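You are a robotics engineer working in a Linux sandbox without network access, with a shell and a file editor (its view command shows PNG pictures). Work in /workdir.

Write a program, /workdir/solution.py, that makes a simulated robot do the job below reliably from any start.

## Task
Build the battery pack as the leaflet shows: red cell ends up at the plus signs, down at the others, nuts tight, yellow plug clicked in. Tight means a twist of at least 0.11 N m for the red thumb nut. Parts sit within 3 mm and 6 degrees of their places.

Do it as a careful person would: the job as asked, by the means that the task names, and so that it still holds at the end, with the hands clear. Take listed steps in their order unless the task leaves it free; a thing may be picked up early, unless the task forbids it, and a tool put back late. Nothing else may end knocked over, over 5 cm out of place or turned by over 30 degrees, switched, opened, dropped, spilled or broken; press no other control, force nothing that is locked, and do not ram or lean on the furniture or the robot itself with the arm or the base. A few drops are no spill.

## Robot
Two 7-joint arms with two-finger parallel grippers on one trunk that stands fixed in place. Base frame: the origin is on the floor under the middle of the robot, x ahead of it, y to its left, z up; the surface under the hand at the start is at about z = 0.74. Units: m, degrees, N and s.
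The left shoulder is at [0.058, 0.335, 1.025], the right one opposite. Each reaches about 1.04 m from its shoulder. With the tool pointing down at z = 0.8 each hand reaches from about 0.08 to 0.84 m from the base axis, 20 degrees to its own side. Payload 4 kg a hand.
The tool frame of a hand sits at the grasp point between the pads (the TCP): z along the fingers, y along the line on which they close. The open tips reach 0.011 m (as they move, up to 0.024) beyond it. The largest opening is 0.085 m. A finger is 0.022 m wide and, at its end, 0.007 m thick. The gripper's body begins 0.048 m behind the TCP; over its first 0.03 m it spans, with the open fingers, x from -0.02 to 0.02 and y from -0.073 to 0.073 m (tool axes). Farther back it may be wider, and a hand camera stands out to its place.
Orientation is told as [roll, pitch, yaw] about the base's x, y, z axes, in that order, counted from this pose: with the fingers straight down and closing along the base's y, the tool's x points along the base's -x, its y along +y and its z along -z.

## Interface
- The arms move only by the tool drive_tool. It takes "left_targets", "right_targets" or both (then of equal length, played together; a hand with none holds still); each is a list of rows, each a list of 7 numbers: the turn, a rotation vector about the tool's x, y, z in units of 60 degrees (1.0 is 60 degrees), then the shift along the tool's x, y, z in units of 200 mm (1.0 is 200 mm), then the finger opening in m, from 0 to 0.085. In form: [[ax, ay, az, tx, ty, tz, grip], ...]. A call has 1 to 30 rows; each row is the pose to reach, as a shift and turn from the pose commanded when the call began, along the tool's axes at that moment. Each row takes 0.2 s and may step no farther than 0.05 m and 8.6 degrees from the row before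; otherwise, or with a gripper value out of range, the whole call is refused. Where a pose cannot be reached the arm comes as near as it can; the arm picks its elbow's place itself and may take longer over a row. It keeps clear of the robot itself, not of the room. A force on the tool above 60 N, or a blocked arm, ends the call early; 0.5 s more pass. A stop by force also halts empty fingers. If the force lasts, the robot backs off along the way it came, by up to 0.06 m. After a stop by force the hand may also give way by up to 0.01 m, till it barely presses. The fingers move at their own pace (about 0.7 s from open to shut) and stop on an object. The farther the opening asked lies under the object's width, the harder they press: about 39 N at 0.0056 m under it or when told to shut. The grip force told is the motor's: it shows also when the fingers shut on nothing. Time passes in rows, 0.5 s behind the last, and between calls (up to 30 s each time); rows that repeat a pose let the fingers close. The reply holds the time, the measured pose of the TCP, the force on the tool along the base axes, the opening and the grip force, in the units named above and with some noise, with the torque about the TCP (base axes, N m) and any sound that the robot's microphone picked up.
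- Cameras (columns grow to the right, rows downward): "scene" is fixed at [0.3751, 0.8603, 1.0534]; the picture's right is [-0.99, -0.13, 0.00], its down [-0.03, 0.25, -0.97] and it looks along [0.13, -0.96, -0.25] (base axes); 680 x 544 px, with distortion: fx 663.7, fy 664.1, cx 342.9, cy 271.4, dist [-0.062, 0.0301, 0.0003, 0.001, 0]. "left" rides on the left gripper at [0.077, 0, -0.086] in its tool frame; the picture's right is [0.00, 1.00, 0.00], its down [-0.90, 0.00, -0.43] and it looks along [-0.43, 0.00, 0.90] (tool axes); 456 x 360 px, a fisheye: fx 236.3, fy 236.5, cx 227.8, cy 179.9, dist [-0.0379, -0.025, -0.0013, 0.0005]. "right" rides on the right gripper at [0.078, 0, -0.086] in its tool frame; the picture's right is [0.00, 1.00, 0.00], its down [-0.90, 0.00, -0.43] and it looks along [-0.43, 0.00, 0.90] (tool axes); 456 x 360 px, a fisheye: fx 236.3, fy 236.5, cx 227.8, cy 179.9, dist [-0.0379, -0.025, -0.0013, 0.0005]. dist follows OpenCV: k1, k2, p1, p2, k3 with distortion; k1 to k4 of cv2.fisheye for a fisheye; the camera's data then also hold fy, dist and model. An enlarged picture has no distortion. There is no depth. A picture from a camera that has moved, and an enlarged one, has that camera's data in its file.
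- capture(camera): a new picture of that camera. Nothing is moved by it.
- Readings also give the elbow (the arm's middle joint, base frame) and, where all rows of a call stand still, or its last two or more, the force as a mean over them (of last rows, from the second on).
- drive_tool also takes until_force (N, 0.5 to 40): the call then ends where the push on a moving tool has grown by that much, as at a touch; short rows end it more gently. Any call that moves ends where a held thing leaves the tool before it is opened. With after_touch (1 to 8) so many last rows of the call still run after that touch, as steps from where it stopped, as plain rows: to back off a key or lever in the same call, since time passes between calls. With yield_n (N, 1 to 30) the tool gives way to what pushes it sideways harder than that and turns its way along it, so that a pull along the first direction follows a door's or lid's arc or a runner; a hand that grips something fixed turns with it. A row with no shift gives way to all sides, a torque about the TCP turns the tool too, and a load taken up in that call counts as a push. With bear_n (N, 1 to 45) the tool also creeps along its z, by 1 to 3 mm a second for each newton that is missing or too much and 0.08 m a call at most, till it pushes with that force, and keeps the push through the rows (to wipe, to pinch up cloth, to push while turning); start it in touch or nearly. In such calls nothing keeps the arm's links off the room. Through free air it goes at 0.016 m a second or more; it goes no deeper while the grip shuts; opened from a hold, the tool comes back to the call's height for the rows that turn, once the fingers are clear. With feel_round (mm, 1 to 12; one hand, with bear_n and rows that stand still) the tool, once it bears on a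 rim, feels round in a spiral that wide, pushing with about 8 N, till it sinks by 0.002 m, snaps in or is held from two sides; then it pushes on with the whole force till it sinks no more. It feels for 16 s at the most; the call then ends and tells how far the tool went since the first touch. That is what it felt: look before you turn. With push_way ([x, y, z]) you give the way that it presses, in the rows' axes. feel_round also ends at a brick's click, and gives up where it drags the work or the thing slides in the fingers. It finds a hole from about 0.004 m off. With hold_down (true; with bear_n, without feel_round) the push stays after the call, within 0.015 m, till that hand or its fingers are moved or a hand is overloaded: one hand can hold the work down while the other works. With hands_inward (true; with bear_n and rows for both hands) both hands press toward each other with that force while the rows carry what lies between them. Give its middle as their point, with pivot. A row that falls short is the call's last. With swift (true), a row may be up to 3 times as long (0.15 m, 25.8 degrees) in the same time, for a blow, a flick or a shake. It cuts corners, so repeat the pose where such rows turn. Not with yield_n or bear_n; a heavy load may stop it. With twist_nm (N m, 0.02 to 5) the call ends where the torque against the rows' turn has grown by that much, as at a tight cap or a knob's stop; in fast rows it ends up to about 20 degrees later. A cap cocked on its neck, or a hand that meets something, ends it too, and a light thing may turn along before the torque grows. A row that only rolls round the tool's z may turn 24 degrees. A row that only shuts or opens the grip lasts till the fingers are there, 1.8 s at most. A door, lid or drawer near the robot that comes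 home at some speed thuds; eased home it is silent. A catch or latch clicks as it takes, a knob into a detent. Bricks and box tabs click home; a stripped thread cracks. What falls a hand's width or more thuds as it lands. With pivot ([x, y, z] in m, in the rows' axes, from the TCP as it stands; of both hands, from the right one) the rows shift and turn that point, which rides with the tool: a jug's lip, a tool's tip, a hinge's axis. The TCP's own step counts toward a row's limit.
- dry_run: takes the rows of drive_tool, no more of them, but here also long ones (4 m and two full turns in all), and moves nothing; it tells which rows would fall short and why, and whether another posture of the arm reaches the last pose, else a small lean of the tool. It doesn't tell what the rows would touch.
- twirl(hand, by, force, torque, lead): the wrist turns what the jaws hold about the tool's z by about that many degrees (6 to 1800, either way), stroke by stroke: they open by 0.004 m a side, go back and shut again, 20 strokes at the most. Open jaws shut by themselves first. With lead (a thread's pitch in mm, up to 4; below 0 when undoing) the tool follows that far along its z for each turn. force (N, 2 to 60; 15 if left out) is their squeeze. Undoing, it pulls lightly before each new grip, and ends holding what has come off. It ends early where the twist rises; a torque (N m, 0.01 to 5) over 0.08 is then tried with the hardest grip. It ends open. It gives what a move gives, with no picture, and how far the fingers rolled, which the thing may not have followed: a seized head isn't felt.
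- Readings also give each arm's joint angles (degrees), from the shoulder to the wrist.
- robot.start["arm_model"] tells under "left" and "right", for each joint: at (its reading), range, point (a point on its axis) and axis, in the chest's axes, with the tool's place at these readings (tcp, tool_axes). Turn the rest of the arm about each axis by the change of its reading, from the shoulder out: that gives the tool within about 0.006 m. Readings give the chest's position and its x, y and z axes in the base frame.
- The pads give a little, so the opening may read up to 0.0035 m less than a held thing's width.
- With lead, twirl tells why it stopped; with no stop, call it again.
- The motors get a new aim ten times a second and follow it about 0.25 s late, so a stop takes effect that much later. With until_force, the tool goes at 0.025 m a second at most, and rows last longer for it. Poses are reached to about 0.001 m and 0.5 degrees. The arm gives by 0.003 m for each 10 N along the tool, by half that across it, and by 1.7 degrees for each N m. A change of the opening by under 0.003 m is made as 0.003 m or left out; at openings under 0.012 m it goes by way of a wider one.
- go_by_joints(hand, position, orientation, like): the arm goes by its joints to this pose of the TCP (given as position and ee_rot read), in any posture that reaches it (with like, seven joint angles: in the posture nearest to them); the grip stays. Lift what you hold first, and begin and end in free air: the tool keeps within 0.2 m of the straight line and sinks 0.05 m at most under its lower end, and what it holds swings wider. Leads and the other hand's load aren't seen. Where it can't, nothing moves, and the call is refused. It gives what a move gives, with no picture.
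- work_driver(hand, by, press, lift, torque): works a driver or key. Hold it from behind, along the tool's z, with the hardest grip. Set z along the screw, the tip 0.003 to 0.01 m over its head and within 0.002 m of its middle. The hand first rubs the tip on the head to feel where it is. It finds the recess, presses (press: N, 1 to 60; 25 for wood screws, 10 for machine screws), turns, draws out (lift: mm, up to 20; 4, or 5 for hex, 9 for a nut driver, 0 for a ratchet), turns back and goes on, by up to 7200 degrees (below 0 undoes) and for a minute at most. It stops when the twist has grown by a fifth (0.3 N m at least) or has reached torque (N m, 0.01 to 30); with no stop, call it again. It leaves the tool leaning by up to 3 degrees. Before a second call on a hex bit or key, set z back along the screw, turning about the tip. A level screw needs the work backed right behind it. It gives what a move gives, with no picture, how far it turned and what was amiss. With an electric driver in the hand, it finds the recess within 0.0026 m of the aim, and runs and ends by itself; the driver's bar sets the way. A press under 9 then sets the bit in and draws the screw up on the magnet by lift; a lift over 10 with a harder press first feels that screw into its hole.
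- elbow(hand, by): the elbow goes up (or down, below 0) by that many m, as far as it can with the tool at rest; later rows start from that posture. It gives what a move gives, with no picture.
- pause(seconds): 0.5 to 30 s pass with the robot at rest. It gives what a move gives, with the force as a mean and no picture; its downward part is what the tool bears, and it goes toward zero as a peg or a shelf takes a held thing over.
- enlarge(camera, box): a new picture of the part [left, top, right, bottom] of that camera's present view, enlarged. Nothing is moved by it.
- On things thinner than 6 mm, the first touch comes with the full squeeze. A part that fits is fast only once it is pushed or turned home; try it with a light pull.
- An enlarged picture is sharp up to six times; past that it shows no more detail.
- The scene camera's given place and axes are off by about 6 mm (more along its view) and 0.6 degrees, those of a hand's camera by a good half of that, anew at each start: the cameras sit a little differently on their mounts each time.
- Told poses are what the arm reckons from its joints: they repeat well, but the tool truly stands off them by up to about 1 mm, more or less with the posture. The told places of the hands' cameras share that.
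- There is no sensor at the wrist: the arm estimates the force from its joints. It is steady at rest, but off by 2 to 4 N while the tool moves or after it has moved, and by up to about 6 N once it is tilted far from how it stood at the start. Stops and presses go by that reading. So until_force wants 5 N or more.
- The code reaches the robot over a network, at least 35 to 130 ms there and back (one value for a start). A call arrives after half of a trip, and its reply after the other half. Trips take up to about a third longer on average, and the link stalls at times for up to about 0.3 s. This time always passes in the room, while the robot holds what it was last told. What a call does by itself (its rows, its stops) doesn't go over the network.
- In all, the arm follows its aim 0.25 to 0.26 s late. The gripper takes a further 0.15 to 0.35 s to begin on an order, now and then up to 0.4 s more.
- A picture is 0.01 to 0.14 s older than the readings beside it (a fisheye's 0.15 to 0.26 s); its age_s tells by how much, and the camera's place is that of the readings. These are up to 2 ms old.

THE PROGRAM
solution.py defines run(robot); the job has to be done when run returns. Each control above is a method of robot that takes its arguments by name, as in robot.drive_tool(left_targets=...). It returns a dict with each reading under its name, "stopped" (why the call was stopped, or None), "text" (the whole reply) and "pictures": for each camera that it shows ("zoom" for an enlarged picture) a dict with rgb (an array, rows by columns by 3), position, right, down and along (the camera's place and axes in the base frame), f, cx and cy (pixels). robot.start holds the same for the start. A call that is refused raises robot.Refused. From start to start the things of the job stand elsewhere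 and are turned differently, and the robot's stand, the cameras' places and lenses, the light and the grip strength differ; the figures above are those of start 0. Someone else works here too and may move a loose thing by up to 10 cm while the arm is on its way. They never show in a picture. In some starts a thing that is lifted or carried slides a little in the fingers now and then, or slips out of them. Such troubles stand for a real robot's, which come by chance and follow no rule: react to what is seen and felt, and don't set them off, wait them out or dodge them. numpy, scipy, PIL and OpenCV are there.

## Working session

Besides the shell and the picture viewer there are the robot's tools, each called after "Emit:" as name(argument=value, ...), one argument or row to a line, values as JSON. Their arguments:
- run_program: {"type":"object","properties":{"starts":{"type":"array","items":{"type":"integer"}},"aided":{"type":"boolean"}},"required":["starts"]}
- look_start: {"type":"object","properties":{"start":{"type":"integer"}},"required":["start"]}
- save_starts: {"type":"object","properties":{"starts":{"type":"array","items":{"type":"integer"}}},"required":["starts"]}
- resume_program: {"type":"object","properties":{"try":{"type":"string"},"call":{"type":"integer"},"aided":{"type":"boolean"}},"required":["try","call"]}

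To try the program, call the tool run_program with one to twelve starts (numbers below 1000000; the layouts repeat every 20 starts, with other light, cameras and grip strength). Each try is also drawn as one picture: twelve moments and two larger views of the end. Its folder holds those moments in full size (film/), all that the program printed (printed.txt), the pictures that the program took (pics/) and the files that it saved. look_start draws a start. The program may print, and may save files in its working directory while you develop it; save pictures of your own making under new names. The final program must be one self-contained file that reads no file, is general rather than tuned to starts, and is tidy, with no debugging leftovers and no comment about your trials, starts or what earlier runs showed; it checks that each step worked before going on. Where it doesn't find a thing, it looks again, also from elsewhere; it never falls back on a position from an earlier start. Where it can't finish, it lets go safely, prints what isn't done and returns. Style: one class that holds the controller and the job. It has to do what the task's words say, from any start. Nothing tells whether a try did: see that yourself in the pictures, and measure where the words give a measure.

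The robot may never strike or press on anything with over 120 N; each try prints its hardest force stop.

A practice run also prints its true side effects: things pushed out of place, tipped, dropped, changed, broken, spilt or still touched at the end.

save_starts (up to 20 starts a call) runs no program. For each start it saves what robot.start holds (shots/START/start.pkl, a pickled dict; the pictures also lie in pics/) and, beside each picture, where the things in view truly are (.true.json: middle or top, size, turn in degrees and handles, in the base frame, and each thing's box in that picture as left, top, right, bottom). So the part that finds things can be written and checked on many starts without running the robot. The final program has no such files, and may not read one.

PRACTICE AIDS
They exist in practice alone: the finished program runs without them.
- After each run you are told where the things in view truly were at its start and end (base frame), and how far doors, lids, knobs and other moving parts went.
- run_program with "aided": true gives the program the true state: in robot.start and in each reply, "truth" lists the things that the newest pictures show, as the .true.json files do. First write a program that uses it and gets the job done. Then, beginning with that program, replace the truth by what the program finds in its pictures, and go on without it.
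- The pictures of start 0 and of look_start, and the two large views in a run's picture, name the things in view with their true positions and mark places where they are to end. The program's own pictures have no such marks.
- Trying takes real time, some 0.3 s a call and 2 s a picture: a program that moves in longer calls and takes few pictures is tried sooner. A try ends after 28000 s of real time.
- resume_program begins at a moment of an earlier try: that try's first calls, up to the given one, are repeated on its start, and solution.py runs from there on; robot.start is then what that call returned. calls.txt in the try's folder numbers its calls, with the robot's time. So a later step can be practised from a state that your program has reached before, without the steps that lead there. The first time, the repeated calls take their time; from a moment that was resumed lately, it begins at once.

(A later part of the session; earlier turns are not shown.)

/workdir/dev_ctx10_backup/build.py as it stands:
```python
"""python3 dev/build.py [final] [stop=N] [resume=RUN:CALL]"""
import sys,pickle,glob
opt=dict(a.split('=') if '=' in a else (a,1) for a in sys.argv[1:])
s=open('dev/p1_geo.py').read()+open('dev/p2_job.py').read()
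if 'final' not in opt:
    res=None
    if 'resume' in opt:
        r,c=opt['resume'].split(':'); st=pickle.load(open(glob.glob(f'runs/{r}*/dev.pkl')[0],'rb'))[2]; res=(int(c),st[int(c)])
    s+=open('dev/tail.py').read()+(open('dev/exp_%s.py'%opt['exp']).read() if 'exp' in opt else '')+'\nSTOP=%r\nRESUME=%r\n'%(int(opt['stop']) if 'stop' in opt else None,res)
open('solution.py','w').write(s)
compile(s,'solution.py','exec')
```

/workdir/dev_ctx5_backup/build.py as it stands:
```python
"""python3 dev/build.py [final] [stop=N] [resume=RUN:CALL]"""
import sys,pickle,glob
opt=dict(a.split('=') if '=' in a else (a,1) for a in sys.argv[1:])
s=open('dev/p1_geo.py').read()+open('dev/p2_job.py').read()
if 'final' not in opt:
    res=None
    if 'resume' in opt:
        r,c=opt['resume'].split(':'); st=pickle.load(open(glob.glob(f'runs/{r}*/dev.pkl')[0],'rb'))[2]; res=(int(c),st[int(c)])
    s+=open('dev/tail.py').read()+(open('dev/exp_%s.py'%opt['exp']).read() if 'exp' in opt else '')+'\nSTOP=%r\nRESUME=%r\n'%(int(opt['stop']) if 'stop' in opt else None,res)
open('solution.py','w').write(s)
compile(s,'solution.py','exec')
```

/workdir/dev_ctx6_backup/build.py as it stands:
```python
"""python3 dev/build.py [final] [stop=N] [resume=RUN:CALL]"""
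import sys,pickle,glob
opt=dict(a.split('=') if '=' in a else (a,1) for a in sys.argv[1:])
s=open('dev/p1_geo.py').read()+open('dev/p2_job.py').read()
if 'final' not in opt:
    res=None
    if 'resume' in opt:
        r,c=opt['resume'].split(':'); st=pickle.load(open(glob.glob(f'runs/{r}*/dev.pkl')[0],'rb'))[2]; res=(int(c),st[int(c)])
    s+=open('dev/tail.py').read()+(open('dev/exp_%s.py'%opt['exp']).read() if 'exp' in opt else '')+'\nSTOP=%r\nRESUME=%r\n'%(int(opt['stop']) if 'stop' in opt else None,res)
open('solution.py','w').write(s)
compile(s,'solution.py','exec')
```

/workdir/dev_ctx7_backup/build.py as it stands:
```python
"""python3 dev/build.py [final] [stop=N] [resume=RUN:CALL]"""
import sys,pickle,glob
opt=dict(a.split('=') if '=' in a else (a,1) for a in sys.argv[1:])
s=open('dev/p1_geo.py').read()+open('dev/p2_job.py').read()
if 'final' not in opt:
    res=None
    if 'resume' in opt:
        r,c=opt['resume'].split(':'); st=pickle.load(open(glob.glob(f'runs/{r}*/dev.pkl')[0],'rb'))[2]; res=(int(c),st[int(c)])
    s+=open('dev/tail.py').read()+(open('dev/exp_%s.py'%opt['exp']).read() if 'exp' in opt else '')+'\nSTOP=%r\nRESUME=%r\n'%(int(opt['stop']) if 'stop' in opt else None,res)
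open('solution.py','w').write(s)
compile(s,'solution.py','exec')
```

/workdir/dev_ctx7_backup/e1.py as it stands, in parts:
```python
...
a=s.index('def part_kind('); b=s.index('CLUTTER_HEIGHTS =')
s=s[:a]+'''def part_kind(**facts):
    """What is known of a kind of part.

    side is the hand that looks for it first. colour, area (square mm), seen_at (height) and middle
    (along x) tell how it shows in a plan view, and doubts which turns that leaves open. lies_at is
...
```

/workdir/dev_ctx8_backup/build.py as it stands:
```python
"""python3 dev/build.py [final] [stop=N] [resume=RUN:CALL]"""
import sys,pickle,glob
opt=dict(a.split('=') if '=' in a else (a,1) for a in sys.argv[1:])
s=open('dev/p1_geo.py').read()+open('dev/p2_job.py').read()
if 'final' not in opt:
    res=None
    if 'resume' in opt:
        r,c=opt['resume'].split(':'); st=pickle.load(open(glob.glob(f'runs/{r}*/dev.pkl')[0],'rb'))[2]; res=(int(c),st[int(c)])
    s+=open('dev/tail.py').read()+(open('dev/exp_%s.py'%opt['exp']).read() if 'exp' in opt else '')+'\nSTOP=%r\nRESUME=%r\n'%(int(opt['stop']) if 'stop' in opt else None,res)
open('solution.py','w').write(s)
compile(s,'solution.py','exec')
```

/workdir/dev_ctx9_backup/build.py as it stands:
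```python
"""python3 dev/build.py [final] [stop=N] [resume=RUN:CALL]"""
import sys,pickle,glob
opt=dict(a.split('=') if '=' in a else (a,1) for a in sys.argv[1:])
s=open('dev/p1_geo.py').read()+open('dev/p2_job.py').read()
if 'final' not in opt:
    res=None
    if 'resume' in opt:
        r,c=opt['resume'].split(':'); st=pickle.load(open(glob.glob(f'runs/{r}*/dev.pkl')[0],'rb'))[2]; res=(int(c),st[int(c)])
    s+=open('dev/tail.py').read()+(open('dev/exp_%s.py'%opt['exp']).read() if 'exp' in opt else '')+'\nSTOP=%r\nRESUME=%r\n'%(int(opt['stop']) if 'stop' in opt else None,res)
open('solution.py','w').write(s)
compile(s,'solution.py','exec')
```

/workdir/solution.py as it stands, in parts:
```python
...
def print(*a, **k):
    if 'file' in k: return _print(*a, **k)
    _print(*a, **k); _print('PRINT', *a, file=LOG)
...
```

```bash
cd /workdir && sed -n 270,425p dev/p1_geo.py; cat dev/tail.py; ls runs | tail -30
```

```text
TURNING_GRIP = grip_from_above(36, 9, 4, (0, -25, 25, -50, 50), leans=(0, 20, 40))
# The leans at which a fallen part is taken, and whether by the very ends of the pads.
PINCH_LEANS = ((0, False), (25, False), (-25, False), (40, False), (40, True), (55, False), (55, True))

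# Where each hand looks for loose parts, in the holder's frame.
SURVEY_SPOTS = {"left": ((-290, -30), (-60, -10), (-450, 40)), "right": ((270, 20), (40, -10), (430, 60))}
# Where a part may be put down: in front of the holder and beside it.
FREE_SPOTS = [(x, y) for x, y in product(range(-330, 331, 30), range(25, -136, -20)) if y < -60 or abs(x) > 200]
# Twist, place along and across the holder, camera height and lean of the views that calibrate a camera.
CALIBRATION_VIEWS = ((90, 0, 0, 300, 0), (90, -45, 0, 195, 0), (90, 45, 0, 195, 0), (90, 0, 0, 205, 20),
                     (180, 40, 0, 205, 0), (180, -40, 0, 205, 0), (180, 0, 0, 205, 20),
                     (270, 0, -35, 205, 0), (270, 0, 35, 205, 0))

# The plan view of the bench: its millimetres per pixel and its points in the holder's frame.
PLAN_STEP = 1.5
PLAN = MM * np.stack(np.meshgrid(np.arange(-620, 620, PLAN_STEP), np.arange(-300, 360, PLAN_STEP), 0), -1)[:, :, 0]
# Parts are looked for between the neighbouring benches and short of the wall.
WORK_AREA = (np.abs(PLAN[..., 0]) < 497 * MM) & (PLAN[..., 1] < 285 * MM)


def fingertip(opening):
    """How many millimetres the fingertips reach beyond the TCP."""
    return 24 - 13 * (max(opening - 15, 0) / 70) ** 2.1


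def hand_boxes(opening):
    """Boxes in the tool's frame that hold the fingers from tip to knuckle, the gripper, the wrist and the camera."""
    half, tip = opening / 2, fingertip(opening)
    sided = [(11, half, half + 8, tip - 13, tip), (12, half, half + 16, tip - 40, tip - 13),
             (20, 5, half + 33, -78, tip - 40), (12, 40, 63 + half / 4, -78, -45)]
    boxes = [((-x, x), span, (top, bottom)) for x, a, b, top, bottom in sided for span in ((-b, -a), (a, b))]
    return boxes + [((-20, 20), (-45, 45), (-78, -48)), ((-44, 44), (-44, 44), (-310, -78)),
                    ((55, 100), (-20, 20), (-110, -66))]


@lru_cache
def hand_corners(opening):
    return np.vstack([block(*box) for box in hand_boxes(opening)])


def distances(points, frame, extent):
    """Distances in millimetres from points to a box; negative inside it."""
    low, high = np.array(extent).T
    local = apply(inverse(frame), points) / MM
    beyond = np.maximum(low - local, local - high)
    return np.linalg.norm(np.maximum(beyond, 0), axis=1) + np.minimum(beyond.max(1), 0)


def clearance(points, tool, opening):
    """Millimetres between the hand and the nearest of the points, as far as they are close."""
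    near = points[distances(points, tool, ((-44, 100), (-90, 90), (-310, 24))) < 10]
    return min(distances(near, tool, box).min(initial=10) for box in hand_boxes(opening))


def beside(points, kind, part):
    """Level distances in millimetres from points to the ground that a part covers."""
    level = pose(part[:3, 3], turn(heading(part) * Z))
    corners = apply(inverse(level) @ part, block(*PARTS[kind].extent)) / MM
    return distances(points, level, np.c_[corners.min(0) - 999 * Z, corners.max(0) + 999 * Z])


def lowest(kind, part):
    spec = PARTS[kind]
    solid = block(*spec.extent) if spec.long else np.vstack([piece[0] for piece in spec.shape])
    return apply(part, solid)[:, 2].min()


def tilt(kind, part):
    """By how many degrees a part is off the right way up."""
    rolls = np.radians(PARTS[kind].rolls)
    return np.degrees(np.arccos(np.clip(np.max(part[2, 2] * np.cos(rolls) - part[2, 1] * np.sin(rolls)), -1, 1)))


def levelled(kind, part):
    """A part's pose with its best side up, and without the slight tilts that fingers straighten out."""
    part = max((part @ turned_about(np.eye(4), PARTS[kind].centre, roll * X) for roll in PARTS[kind].rolls),
               key=lambda part: part[2, 2])
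    if tilt(kind, part) > SLIGHT_TILT:
        return part
    pitch = np.degrees(np.arcsin(-part[2, 0]))
    return pose(part[:3, 3], turn(heading(part) * Z) @ turn(pitch * (abs(pitch) > 7) * Y))


def at_rest(kind, part, floor):
    """The pose into which a part would settle from a pose, on a level floor at a height."""
    def leaned(lean):
        return turned_about(part, apply(part, PARTS[kind].centre), np.r_[lean, 0])

    lean = minimize(lambda lean: -lowest(kind, leaned(lean)) / MM, (0, 0), method="Nelder-Mead",
                    options={"initial_simplex": [(0, 0), (3, 0), (0, 3)], "xatol": 0.1, "fatol": 0.01}).x
    return raised(leaned(lean), (floor - lowest(kind, leaned(lean))) / MM)


def tool_axes(twist, lean=0):
    """Tool axes from a lean about the closing line, which lifts the camera, and then a turn about the upright."""
    return turn(twist * Z) @ turn(lean * Y) @ DOWN


def grasps(grips, stance=np.eye(4)):
    """Tool poses in a part's frame, with widths and costs, for grips that are meant for it in a stance."""
    for grip in grips:
        for slide, yaw, lean in product(grip.slides, grip.yaws, grip.leans):
            axes, cos, sin = tool_axes(yaw, lean), np.cos(np.radians(lean)), abs(np.sin(np.radians(lean)))
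            back = fingertip(grip.width) + (grip.floor - grip.height + 11 * sin) / cos
            grasp = pose(MM * (slide * X + grip.height * Z - back * axes[:, 2]), axes)
            yield stance @ grasp, grip.width, 0.6 * abs(lean) + 0.1 * abs(slide)


def pinches(kind, part):
    """Like grasps, for a part however it lies.

    A leaning hand takes it with the corners of the pads, or with their very ends, which leaves more
    room under the fingers once they lean the other way. The closing line stays level unless the part
    slopes by more than the fingers straighten out.
    """
    floor = lowest(kind, part)
    for (middle, way, width), side in product(PARTS[kind].pinches, (1, -1)):
        centre, across = apply(part, MM * np.array(middle)), side * part[:3, :3] @ way
        twist, slope = np.degrees([np.arctan2(-across[0], across[1]), np.arctan2(across[2], np.hypot(*across[:2]))])
        roll = slope - np.clip(slope, -20, 20)
        room = (centre[2] - floor) / MM - 1.5 - (width / 2 + 13) * abs(np.sin(np.radians(roll)))
        depths = {min(room, depth) for depth in (9, 6, 3.5)} if abs(slope) < 47 and room > 2 else ()
        for depth, (lean, by_ends) in product(depths, PINCH_LEANS):
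            axes = turn(twist * Z) @ turn(roll * X) @ tool_axes(0, lean)
            cos, sin = np.cos(np.radians(lean)), abs(np.sin(np.radians(lean)))
            from_end = 1.5 if by_ends else depth / (sin + cos)
            from_side = min((depth - from_end * cos) / sin, 11) if lean else 11
            pad = MM * np.array([np.sign(lean) * (from_side - 11), 0, fingertip(width) - from_end])
            cost = 0.4 * abs(lean) + 2 * abs(roll) + 4 * (10 - depth) + 2 * by_ends + 0.05 * abs(middle[0])
            yield inverse(part) @ pose(centre - axes @ pad, axes), width, cost


def righted(kind, grasp, width):
    """The cost and the pose over the bench of a part that is put down as upright as a grasp allows.

    The closing line runs along y. A part that can't come upright yet is laid on its side, and a long
    one is never stood on its end.
    """
    options = []
    for lean in range(-32, 57, 1 if PARTS[kind].long else 4):
        part = pose(axes=tool_axes(0, lean) @ grasp[:3, :3].T)
        part = raised(part, -lowest(kind, part) / MM)
        fall = max(-apply(part @ grasp, hand_corners(width))[:, 2].min() / MM, 0)
        angle = tilt(kind, part)
        rests_at = 90 * round(angle / 90)
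        cost = rests_at + 2 * abs(angle - rests_at) + 3 * fall + 500 * PARTS[kind].long * abs(part[2, 0])
        options.append((cost, raised(part, fall)))
    return min(options, key=lambda option: option[0])


def needs_both_hands(kind, grasp):
    """Whether a long part can't be put down upright with a grasp, but the other hand can take it by its top."""
    return PARTS[kind].long and -0.4 < grasp[2, 2] < 0.79


def twist_and_swing(tool, near):


# ---- DEV ----
import pickle, os, sys, time, traceback
np.set_printoptions(precision=2, suppress=True, linewidth=200)
LOG = open('log.txt', 'w', buffering=1)
def log(*a): print(*a, file=LOG)
def fmt(T): return '[%s | %s]' % (' '.join('%.2f' % v for v in T[:3, 3] / MM), ' '.join('%.1f' % v for v in rotation_of(T[:3, :3])))
DEV = None
_fit = fit
def fit(views, shape, start, slack, axes=np.eye(3), reaches=(24, 16, 8, 4, 3)):
    r = _fit(views, shape, start, slack, axes, reaches)
    who = sys._getframe(1).f_code.co_name
    if who != 'best_fit': note(who, views, shape, start, slack, axes, reaches, r, 1)
    return r
def note(who, views, shape, start, slack, axes, reaches, r, count):
    name = next((k for k, p in PARTS.items() if any(shape[0] is piece for piece in p.shape + p.shows)), 'feat')
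    log('   fit', who, name, [v['n'] for v in views], 'x%d q %.2f' % (count, r[1]), fmt(r[0]), 'd', fmt(inverse(start) @ r[0]))
    DEV.fits.append((who, name, [v['n'] for v in views], shape, start, slack, axes, reaches, r))
_best_fit = best_fit
def best_fit(views, shape, starts, slack, axes=np.eye(3), reaches=(24, 16, 8, 4, 3)):
    used = []
    def each():
        for s in starts: used.append(s); yield s
    r = _best_fit(views, shape, each(), slack, axes, reaches)
    f = sys._getframe(1); who = f.f_code.co_name
    if who == 'fit_loose': who = f.f_back.f_code.co_name
    note(who, views, shape, used[0], slack, axes, reaches, r, len(used))
    return r
_print = print
def print(*a, **k):
    if 'file' in k: return _print(*a, **k)
    _print(*a, **k); _print('PRINT', *a, file=LOG)
class Dev(PackBuilder):
    def __init__(s, robot):
        global DEV; DEV = s
        s.n = 0; s.fits = []; s.views = {}; s.states = {}
        super().__init__(robot)
    def call(s, control, **a):
        s.n += 1; r = super().call(control, **a)
        odd = [l for l in r['text'].split('\n') if l and not l.startswith(('left_', 'right_', 'chest', 't:')) and 'allow a turn' not in l]
        if control not in ('capture', 'enlarge'):
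            h = a.get('hand') or ('left' if 'left_targets' in a else 'right')
            f = sys._getframe(1); names = []
            while f and f.f_code.co_name not in ('build', 'run', 'install', 'attempt'): names.append(f.f_code.co_name); f = f.f_back
            if f is None or True: log('%d t%.0f' % (s.n, r['t']), '<'.join(n for n in dict.fromkeys(names) if n not in ('call', 'drive', 'move', '<lambda>', 'make_room_for', 'prepare'))[:34], h[0], len(a.get(h + '_targets', [])), (np.array(r[h + '_position']) * 1000).round(1), r[h + '_ee_rot'], 'F', r[h + '_contact_force'], 'T', r[h + '_torque'], 'o%.1f' % (r[h + '_opening'] * 1000), 'J(%s)' % ' '.join('%.0f' % v for v in r[h + '_joint angles']), [o[:400] for o in odd] or '')
        return r
    def view(s, hand, picture):
        v = super().view(hand, picture); v['n'] = s.n
        s.views[s.n] = {**{k: x for k, x in v.items() if k not in ('smooth', 'rgb', 'fingers')}, 'hand': hand, 'hands': [(s.tool(h), s.readings[h + '_opening'] / MM) for h in SIDES], 'gains': np.array(s.cameras[hand].gains), 'tool': s.tool(hand), 'holder': s.holder, 'leaflet': s.leaflet, 'pack': s.pack}
        return v
    def settle(s, hand, target):
        try: super().settle(hand, target)
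        finally: log('   settled %.2f mm %.2f deg' % gap(s.tool(hand), target))
    def calibrate(s, hand):
        try: super().calibrate(hand)
        finally: log('CAL', hand, fmt(s.cameras[hand].correction), 'holder', fmt(s.holder), s.cameras[hand].gains)
    def pick(s, found, choice):
        log('PICK', found.kind, fmt(found.part), choice.hand, 'cost %.1f' % choice.cost, fmt(choice.grasp @ pose(axes=DOWN))); super().pick(found, choice)
    def spot(s, view, kind):
        r = super().spot(view, kind); log('   spot', kind, view['n'], [fmt(g) for g in r]); return r
    def measure_held(s, hand, *a, **k):
        r = super().measure_held(hand, *a, **k); log('   held', fmt(pose(axes=DOWN) @ inverse(s.held[hand].grasp))); return r
    def shortfall(s, hand, goal):
        r = super().shortfall(hand, goal); e = apply(inverse(s.holder), [s.held_part(hand)[:3, 3], goal[:3, 3]]) / MM
        if sys._getframe(1).f_code.co_name == 'enter': log('   dip', s.held[hand].kind, 'lag %.2f' % (r - PARTS[s.held[hand].kind].dip), 'off %.2f %.2f' % tuple((e[0] - e[1])[:2]))
        return r
    def push_home(s, hand, goal):
        try: super().push_home(hand, goal)
        finally:
            if s.held[hand]: log('   short %.2f' % (s.height(s.held_part(hand)) - s.height(goal)), 'snapped', s.snapped)
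    def find_at_seat(s, *a):
        r = super().find_at_seat(*a); log('   seated', r[1]); return r
    def complete(s, kind, seat):
        s.states[s.n] = pickle.dumps(dict(aim=s.aim, opening=s.opening, held=s.held, holder=s.holder, leaflet=s.leaflet, pack=s.pack, plus=s.plus, cams={h: (c.correction, c.gains, c.mount, {k: (v if k != 'rgb' else v.shape) for k, v in c.lens.items()}) for h, c in s.cameras.items()}, index=next(i for i, (k, q) in enumerate(PackBuilder.steps(s)) if k == kind and np.allclose(q, seat))))
        log('=== STEP', kind, fmt(seat), 'after call', s.n, 't %.0f cpu %.0f' % (s.readings['t'], time.process_time())); return super().complete(kind, seat)
    def prepare(s):
        s.first = 0
        if not RESUME: return super().prepare()
        st = pickle.loads(RESUME[1]); s.n = RESUME[0]; s.first = st['index']; s.plus = st.get('plus', [True, False] * 3); s.wound = set()
        for k in ('aim', 'opening', 'held', 'holder', 'leaflet', 'pack'): setattr(s, k, st[k])
        for h, (c, g, m, lens) in st['cams'].items(): s.cameras[h] = SimpleNamespace(correction=c, gains=g, mount=m, lens={**lens, 'rgb': np.zeros(lens['rgb'])})
    def steps(s): return super().steps()[s.first:STOP]
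def run(robot):
    if RESUME:
        lens = dict(position=np.zeros(3), right=X, down=Y, along=Z)
        robot.start['pictures'] = {h: lens for h in SIDES}
    d = Dev(robot)
    try: d.build()
    except Exception: log(traceback.format_exc()); raise
    finally: pickle.dump((d.views, d.fits, d.states), open('dev.pkl', 'wb'))
023_start909
023_start917
024_start1001
024_start1003
024_start1005
024_start1006
024_start1009
024_start1011
024_start1012
024_start1015
024_start1016
024_start1017
024_start1018
024_start1019
025_start1005
025_start1016
025_start1018
025_start1019
026_start1100
026_start1102
026_start1104
026_start1105
026_start1107
026_start1108
026_start1109
026_start1110
026_start1112
026_start1113
026_start1114
026_start1118
```

```bash
cd /workdir && ls runs/026_start1100 runs/026_start1100/film | head -40; python3 dev/build.py final && python3 -m pyflakes solution.py 2>&1 | head; awk 'length>120' solution.py | head; wc solution.py; python3 - <<'E'
import ast,re
s=open('/workdir/solution.py').read()
t=ast.parse(s)
names=[]
for n in t.body:
    if isinstance(n,ast.Assign):
        for g in n.targets:
            for m in ast.walk(g):
                if isinstance(m,ast.Name): names.append(m.id)
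    elif isinstance(n,ast.FunctionDef): names.append(n.name)
    elif isinstance(n,(ast.Import,ast.ImportFrom)):
        names+= [a.asname or a.name for a in n.names]
    elif isinstance(n,ast.ClassDef):
        names+=[m.name for m in n.body if isinstance(m,ast.FunctionDef)]
for n in names:
    c=len(re.findall(r'\b'+n+r'\b',s))
    if c<2: print('unused',n)
E
```

```text
runs/026_start1100:
calls.txt
dev.pkl
film
film.png
log.txt
pics
printed.txt
solution.py

runs/026_start1100/film:
00_0s.png
01_44s.png
02_98s.png
03_142s.png
04_197s.png
05_275s.png
06_428s.png
07_603s.png
08_748s.png
09_929s.png
10_1212s.png
11_1362s.png
python3.13: No module named pyflakes
 1692 11295 90729 solution.py
unused __init__
unused run
```

View /workdir/runs/026_start1100/film.png

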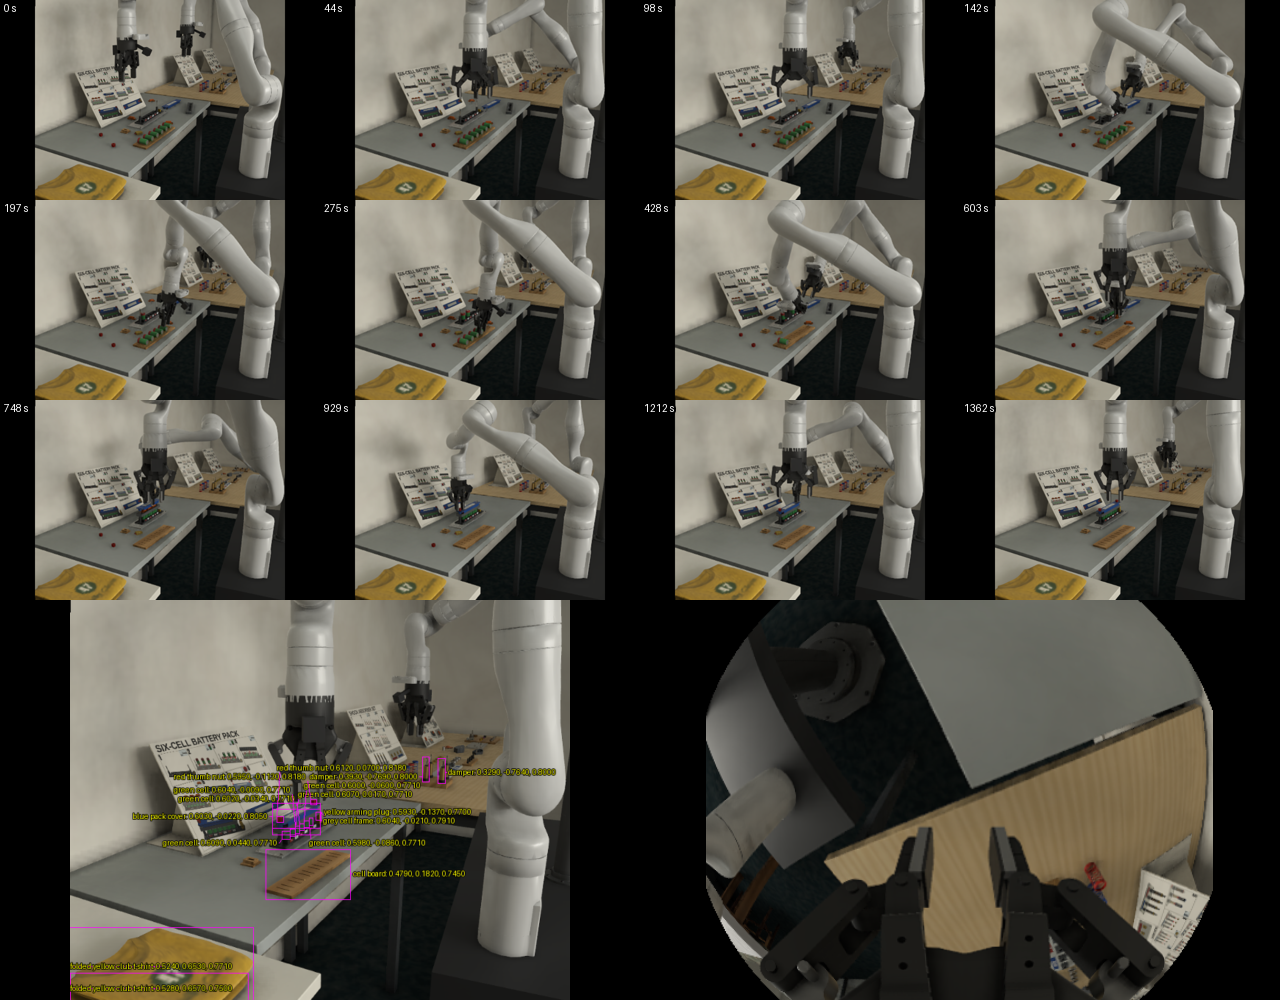

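```bash
cd /workdir && python3 dev/build.py && tail -3 solution.py && cat dev/exp_drop.py dev/exp_many.py dev/exp_turn.py
```

```text
STOP=None
RESUME=None

# forced drops (practice only) + truth log
import random
NAMES = {'cell': 'green cell', 'frame': 'grey cell frame', 'link': 'copper link', 'cover': 'blue pack cover', 'nut': 'red thumb nut', 'plug': 'yellow arming plug'}
P_DROP, GO_ON = {'cell': .6, 'frame': .8, 'link': .8, 'cover': .8, 'nut': 1, 'plug': 1}, True
Dev0 = Dev
class Dev(Dev0):
    fuse = None; kind = None; known = set()
    def arm(s, longest=430):
        s.fuse = None
        if random.random() < s.left_drops:
            s.which = random.choice(['left', 'right']) if s.kind in TAKING_GRIPS else None
            s.fuse = random.uniform(20, 135) if s.which == 'right' else random.uniform(30, longest if s.which is None or longest > 400 else 80)
        s.left_drops -= 1
    def complete(s, kind, seat):
        s.kind = kind; s.left_drops = P_DROP[kind]; s.arm()
        ok = super().complete(kind, seat); s.fuse = None
        if not ok: log('FAILED', kind); _print('FAILED', kind); s.attempt(s.recover, True)
        return ok or (GO_ON and kind != 'cell')
    def tell(s, r):
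        for t in r.get('truth') or []:
            key = (t['name'], *[round(c * 200) for c in t['centre']], round(t.get('tilt', 0) / 8))
            if key not in s.known and t['name'] == NAMES.get(s.kind) and not any(s.held.values()):
                log('   TRUE', t['name'], (apply(inverse(s.holder), t['centre']) / MM).round(), 'yaw', round(t['yaw'] - heading(s.holder)), 'tilt', t.get('tilt'), t.get('foot_top_z'))
            s.known.add(key)
    def call(s, control, **a):
        h = 'left' if 'left_targets' in a else 'right'
        if control == 'drive_tool' and 'bear_n' not in a and s.held[h] and s.fuse is not None and s.which in (None, h) and not all(s.held.values()):
            rows = a[h + '_targets']; inv = inverse(s.held[h].grasp)
            at = lambda r: inverse(s.holder) @ s.aim[h] @ pose(np.array(r[3:6]) * .2, turn(np.array(r[:3]) * 60)) @ inv
            P = np.array([at(r)[:3, 3] for r in [[0] * 7] + rows]) / MM; way = np.cumsum(np.linalg.norm(np.diff(P, axis=0), axis=1))
            if s.fuse < way[-1]:
                k = max(int(np.searchsorted(way, s.fuse)) - 1, 0); s.fuse = None; rows = [list(r) for r in (rows + [rows[-1]] * 4)[:min(k + 4, 30)]]
                for r in rows[k:]: r[6] = (s.held[h].width + 6) * MM
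                log('DROP', s.held[h].kind, h, fmt(at(rows[min(k + 1, 29)])))
                super().call(control, **{h + '_targets': rows})
                r = super().call(control, **{h + '_targets': [[0] * 7] * 6}); held = s.held[h]; s.held[h] = None
                s.tell(super().call('capture', camera='scene')); s.views[s.n] = {'gains': 1, 'hands': []}; s.held[h] = held
                s.arm(190); return {**r, 'stopped': 'dropped'}
            s.fuse -= way[-1]
        r = super().call(control, **a); s.tell(r)
        return r
VARIATIONS = VARIATIONS[:5]
_loud = print
def print(*a, **k):
    if 'file' in k or not a[0].startswith('Trouble'): return _loud(*a, **k)
    _print('PRINT', *a, file=LOG)

# forced drops (practice only) + truth log
import random
NAMES = {'cell': 'green cell', 'frame': 'grey cell frame', 'link': 'copper link', 'cover': 'blue pack cover', 'nut': 'red thumb nut', 'plug': 'yellow arming plug'}
P_DROP, GO_ON = {'cell': .6, 'frame': .8, 'link': .8, 'cover': .8, 'nut': 1, 'plug': 1}, True
Dev0 = Dev
class Dev(Dev0):
    fuse = None; kind = None; known = set()
    def arm(s, longest=430):
        s.fuse = None
        if random.random() < s.left_drops:
            s.which = random.choice(['left', 'right']) if s.kind in TAKING_GRIPS else None
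            s.fuse = random.uniform(20, 135) if s.which == 'right' else random.uniform(30, longest if s.which is None or longest > 400 else 80)
        s.left_drops -= 1
    def complete(s, kind, seat):
        s.kind = kind; s.left_drops = P_DROP[kind]; s.arm()
        ok = super().complete(kind, seat); s.fuse = None
        if not ok: log('FAILED', kind); _print('FAILED', kind); s.attempt(s.recover, True)
        return ok or (GO_ON and kind != 'cell')
    def tell(s, r):
        for t in r.get('truth') or []:
            key = (t['name'], *[round(c * 200) for c in t['centre']], round(t.get('tilt', 0) / 8))
            if key not in s.known and t['name'] == NAMES.get(s.kind) and not any(s.held.values()):
                log('   TRUE', t['name'], (apply(inverse(s.holder), t['centre']) / MM).round(), 'yaw', round(t['yaw'] - heading(s.holder)), 'tilt', t.get('tilt'), t.get('foot_top_z'))
            s.known.add(key)
    def call(s, control, **a):
        h = 'left' if 'left_targets' in a else 'right'
        if control == 'drive_tool' and 'bear_n' not in a and s.held[h] and s.fuse is not None and s.which in (None, h) and not all(s.held.values()):
            rows = a[h + '_targets']; inv = inverse(s.held[h].grasp)
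            at = lambda r: inverse(s.holder) @ s.aim[h] @ pose(np.array(r[3:6]) * .2, turn(np.array(r[:3]) * 60)) @ inv
            P = np.array([at(r)[:3, 3] for r in [[0] * 7] + rows]) / MM; way = np.cumsum(np.linalg.norm(np.diff(P, axis=0), axis=1))
            if s.fuse < way[-1]:
                k = max(int(np.searchsorted(way, s.fuse)) - 1, 0); s.fuse = None; rows = [list(r) for r in (rows + [rows[-1]] * 4)[:min(k + 4, 30)]]
                for r in rows[k:]: r[6] = (s.held[h].width + 6) * MM
                log('DROP', s.held[h].kind, h, fmt(at(rows[min(k + 1, 29)])))
                super().call(control, **{h + '_targets': rows})
                r = super().call(control, **{h + '_targets': [[0] * 7] * 6}); held = s.held[h]; s.held[h] = None
                s.tell(super().call('capture', camera='scene')); s.views[s.n] = {'gains': 1, 'hands': []}; s.held[h] = held
                s.arm(190); return {**r, 'stopped': 'dropped'}
            s.fuse -= way[-1]
        r = super().call(control, **a); s.tell(r)
        return r
VARIATIONS = VARIATIONS[:8]
_loud = print
def print(*a, **k):
    if 'file' in k or not a[0].startswith('Trouble'): return _loud(*a, **k)
    _print('PRINT', *a, file=LOG)

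P_DROP = {'frame': 3, 'cover': 2, 'plug': 4}
Dev.steps = lambda s: [x for x in PackBuilder.steps(s) if x[0] in P_DROP]

import random
NAMES = {'frame': 'grey cell frame', 'cover': 'blue pack cover'}
Dev0 = Dev
class Dev(Dev0):
    kind = None
    def steps(s): return [x for x in PackBuilder.steps(s) if x[0] in NAMES]
    def tell(s):
        r = s.call('capture', camera='scene'); s.views[s.n] = {'gains': 1, 'hands': []}
        for t in r.get('truth') or []:
            if t['name'] == NAMES[s.kind]: log('   TRUE', t['name'], (apply(inverse(s.holder), t['centre']) / MM).round(), 'yaw', round(t['yaw'] - heading(s.holder)), 'tilt', t.get('tilt'), t.get('foot_top_z'))
    def upset(s, kind):
        roll = random.choice([90, -90] + [180] * 4 * (kind == 'cover')); c = PARTS[kind].centre
        F = pose(c) @ pose(axes=turn(roll * X)) @ pose(-c) @ placed(z=11 * (roll != 180))
        found = next(s.search(kind)); opts = list(grasps([grip_from_above(36, 9, 4, (0,), leans=(40 if roll == 180 else 0,))]))
        cs = [s.best_grasp(h, [o for o in opts if o[0][2, 0] > -0.1], found.part, found.obstacles, lambda g, w: s.strain(h, s.offering(h, kind, inverse(F) @ g) @ inverse(F) @ g, w, s.leaflet)) for h in SIDES]
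        first = min(filter(None, cs), key=lambda c: c.cost); fake = SimpleNamespace(hand=first.hand, grasp=inverse(F) @ first.grasp, width=36)
        ext = PARTS[kind].extent
        if roll != 180: PARTS[kind].extent = (ext[0], (-7, 7), (-22, 14))
        last = s.second_grasp(kind, fake); PARTS[kind].extent = ext
        meeting = s.offering(first.hand, kind, fake.grasp) @ inverse(F)
        last.grasp = F @ last.grasp; last.width = 36 if roll == 180 else 14
        spot = s.free_spot(last.hand, kind, last, None, found.part)
        spot = turned_about(spot, spot[:3, 3], random.uniform(-8, 8) * Z)
        log('UPSET', kind, roll, fmt(inverse(s.holder) @ spot))
        s.pick(found, first); s.hand_over(meeting, last); s.put_down(last.hand, spot); s.park(last.hand); s.tell()
    def relay(s, found, direct):
        try: return super().relay(found, direct)
        finally: s.tell()
    def complete(s, kind, seat):
        s.kind = kind
        try: s.upset(kind)
        except Exception as e:
            print('upset failed', repr(e)); s.attempt(s.recover, True)
        ok = super().complete(kind, seat)
        if not ok: print('FAILED', kind); s.attempt(s.recover, True)
        return True
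VARIATIONS = VARIATIONS[:5]
```

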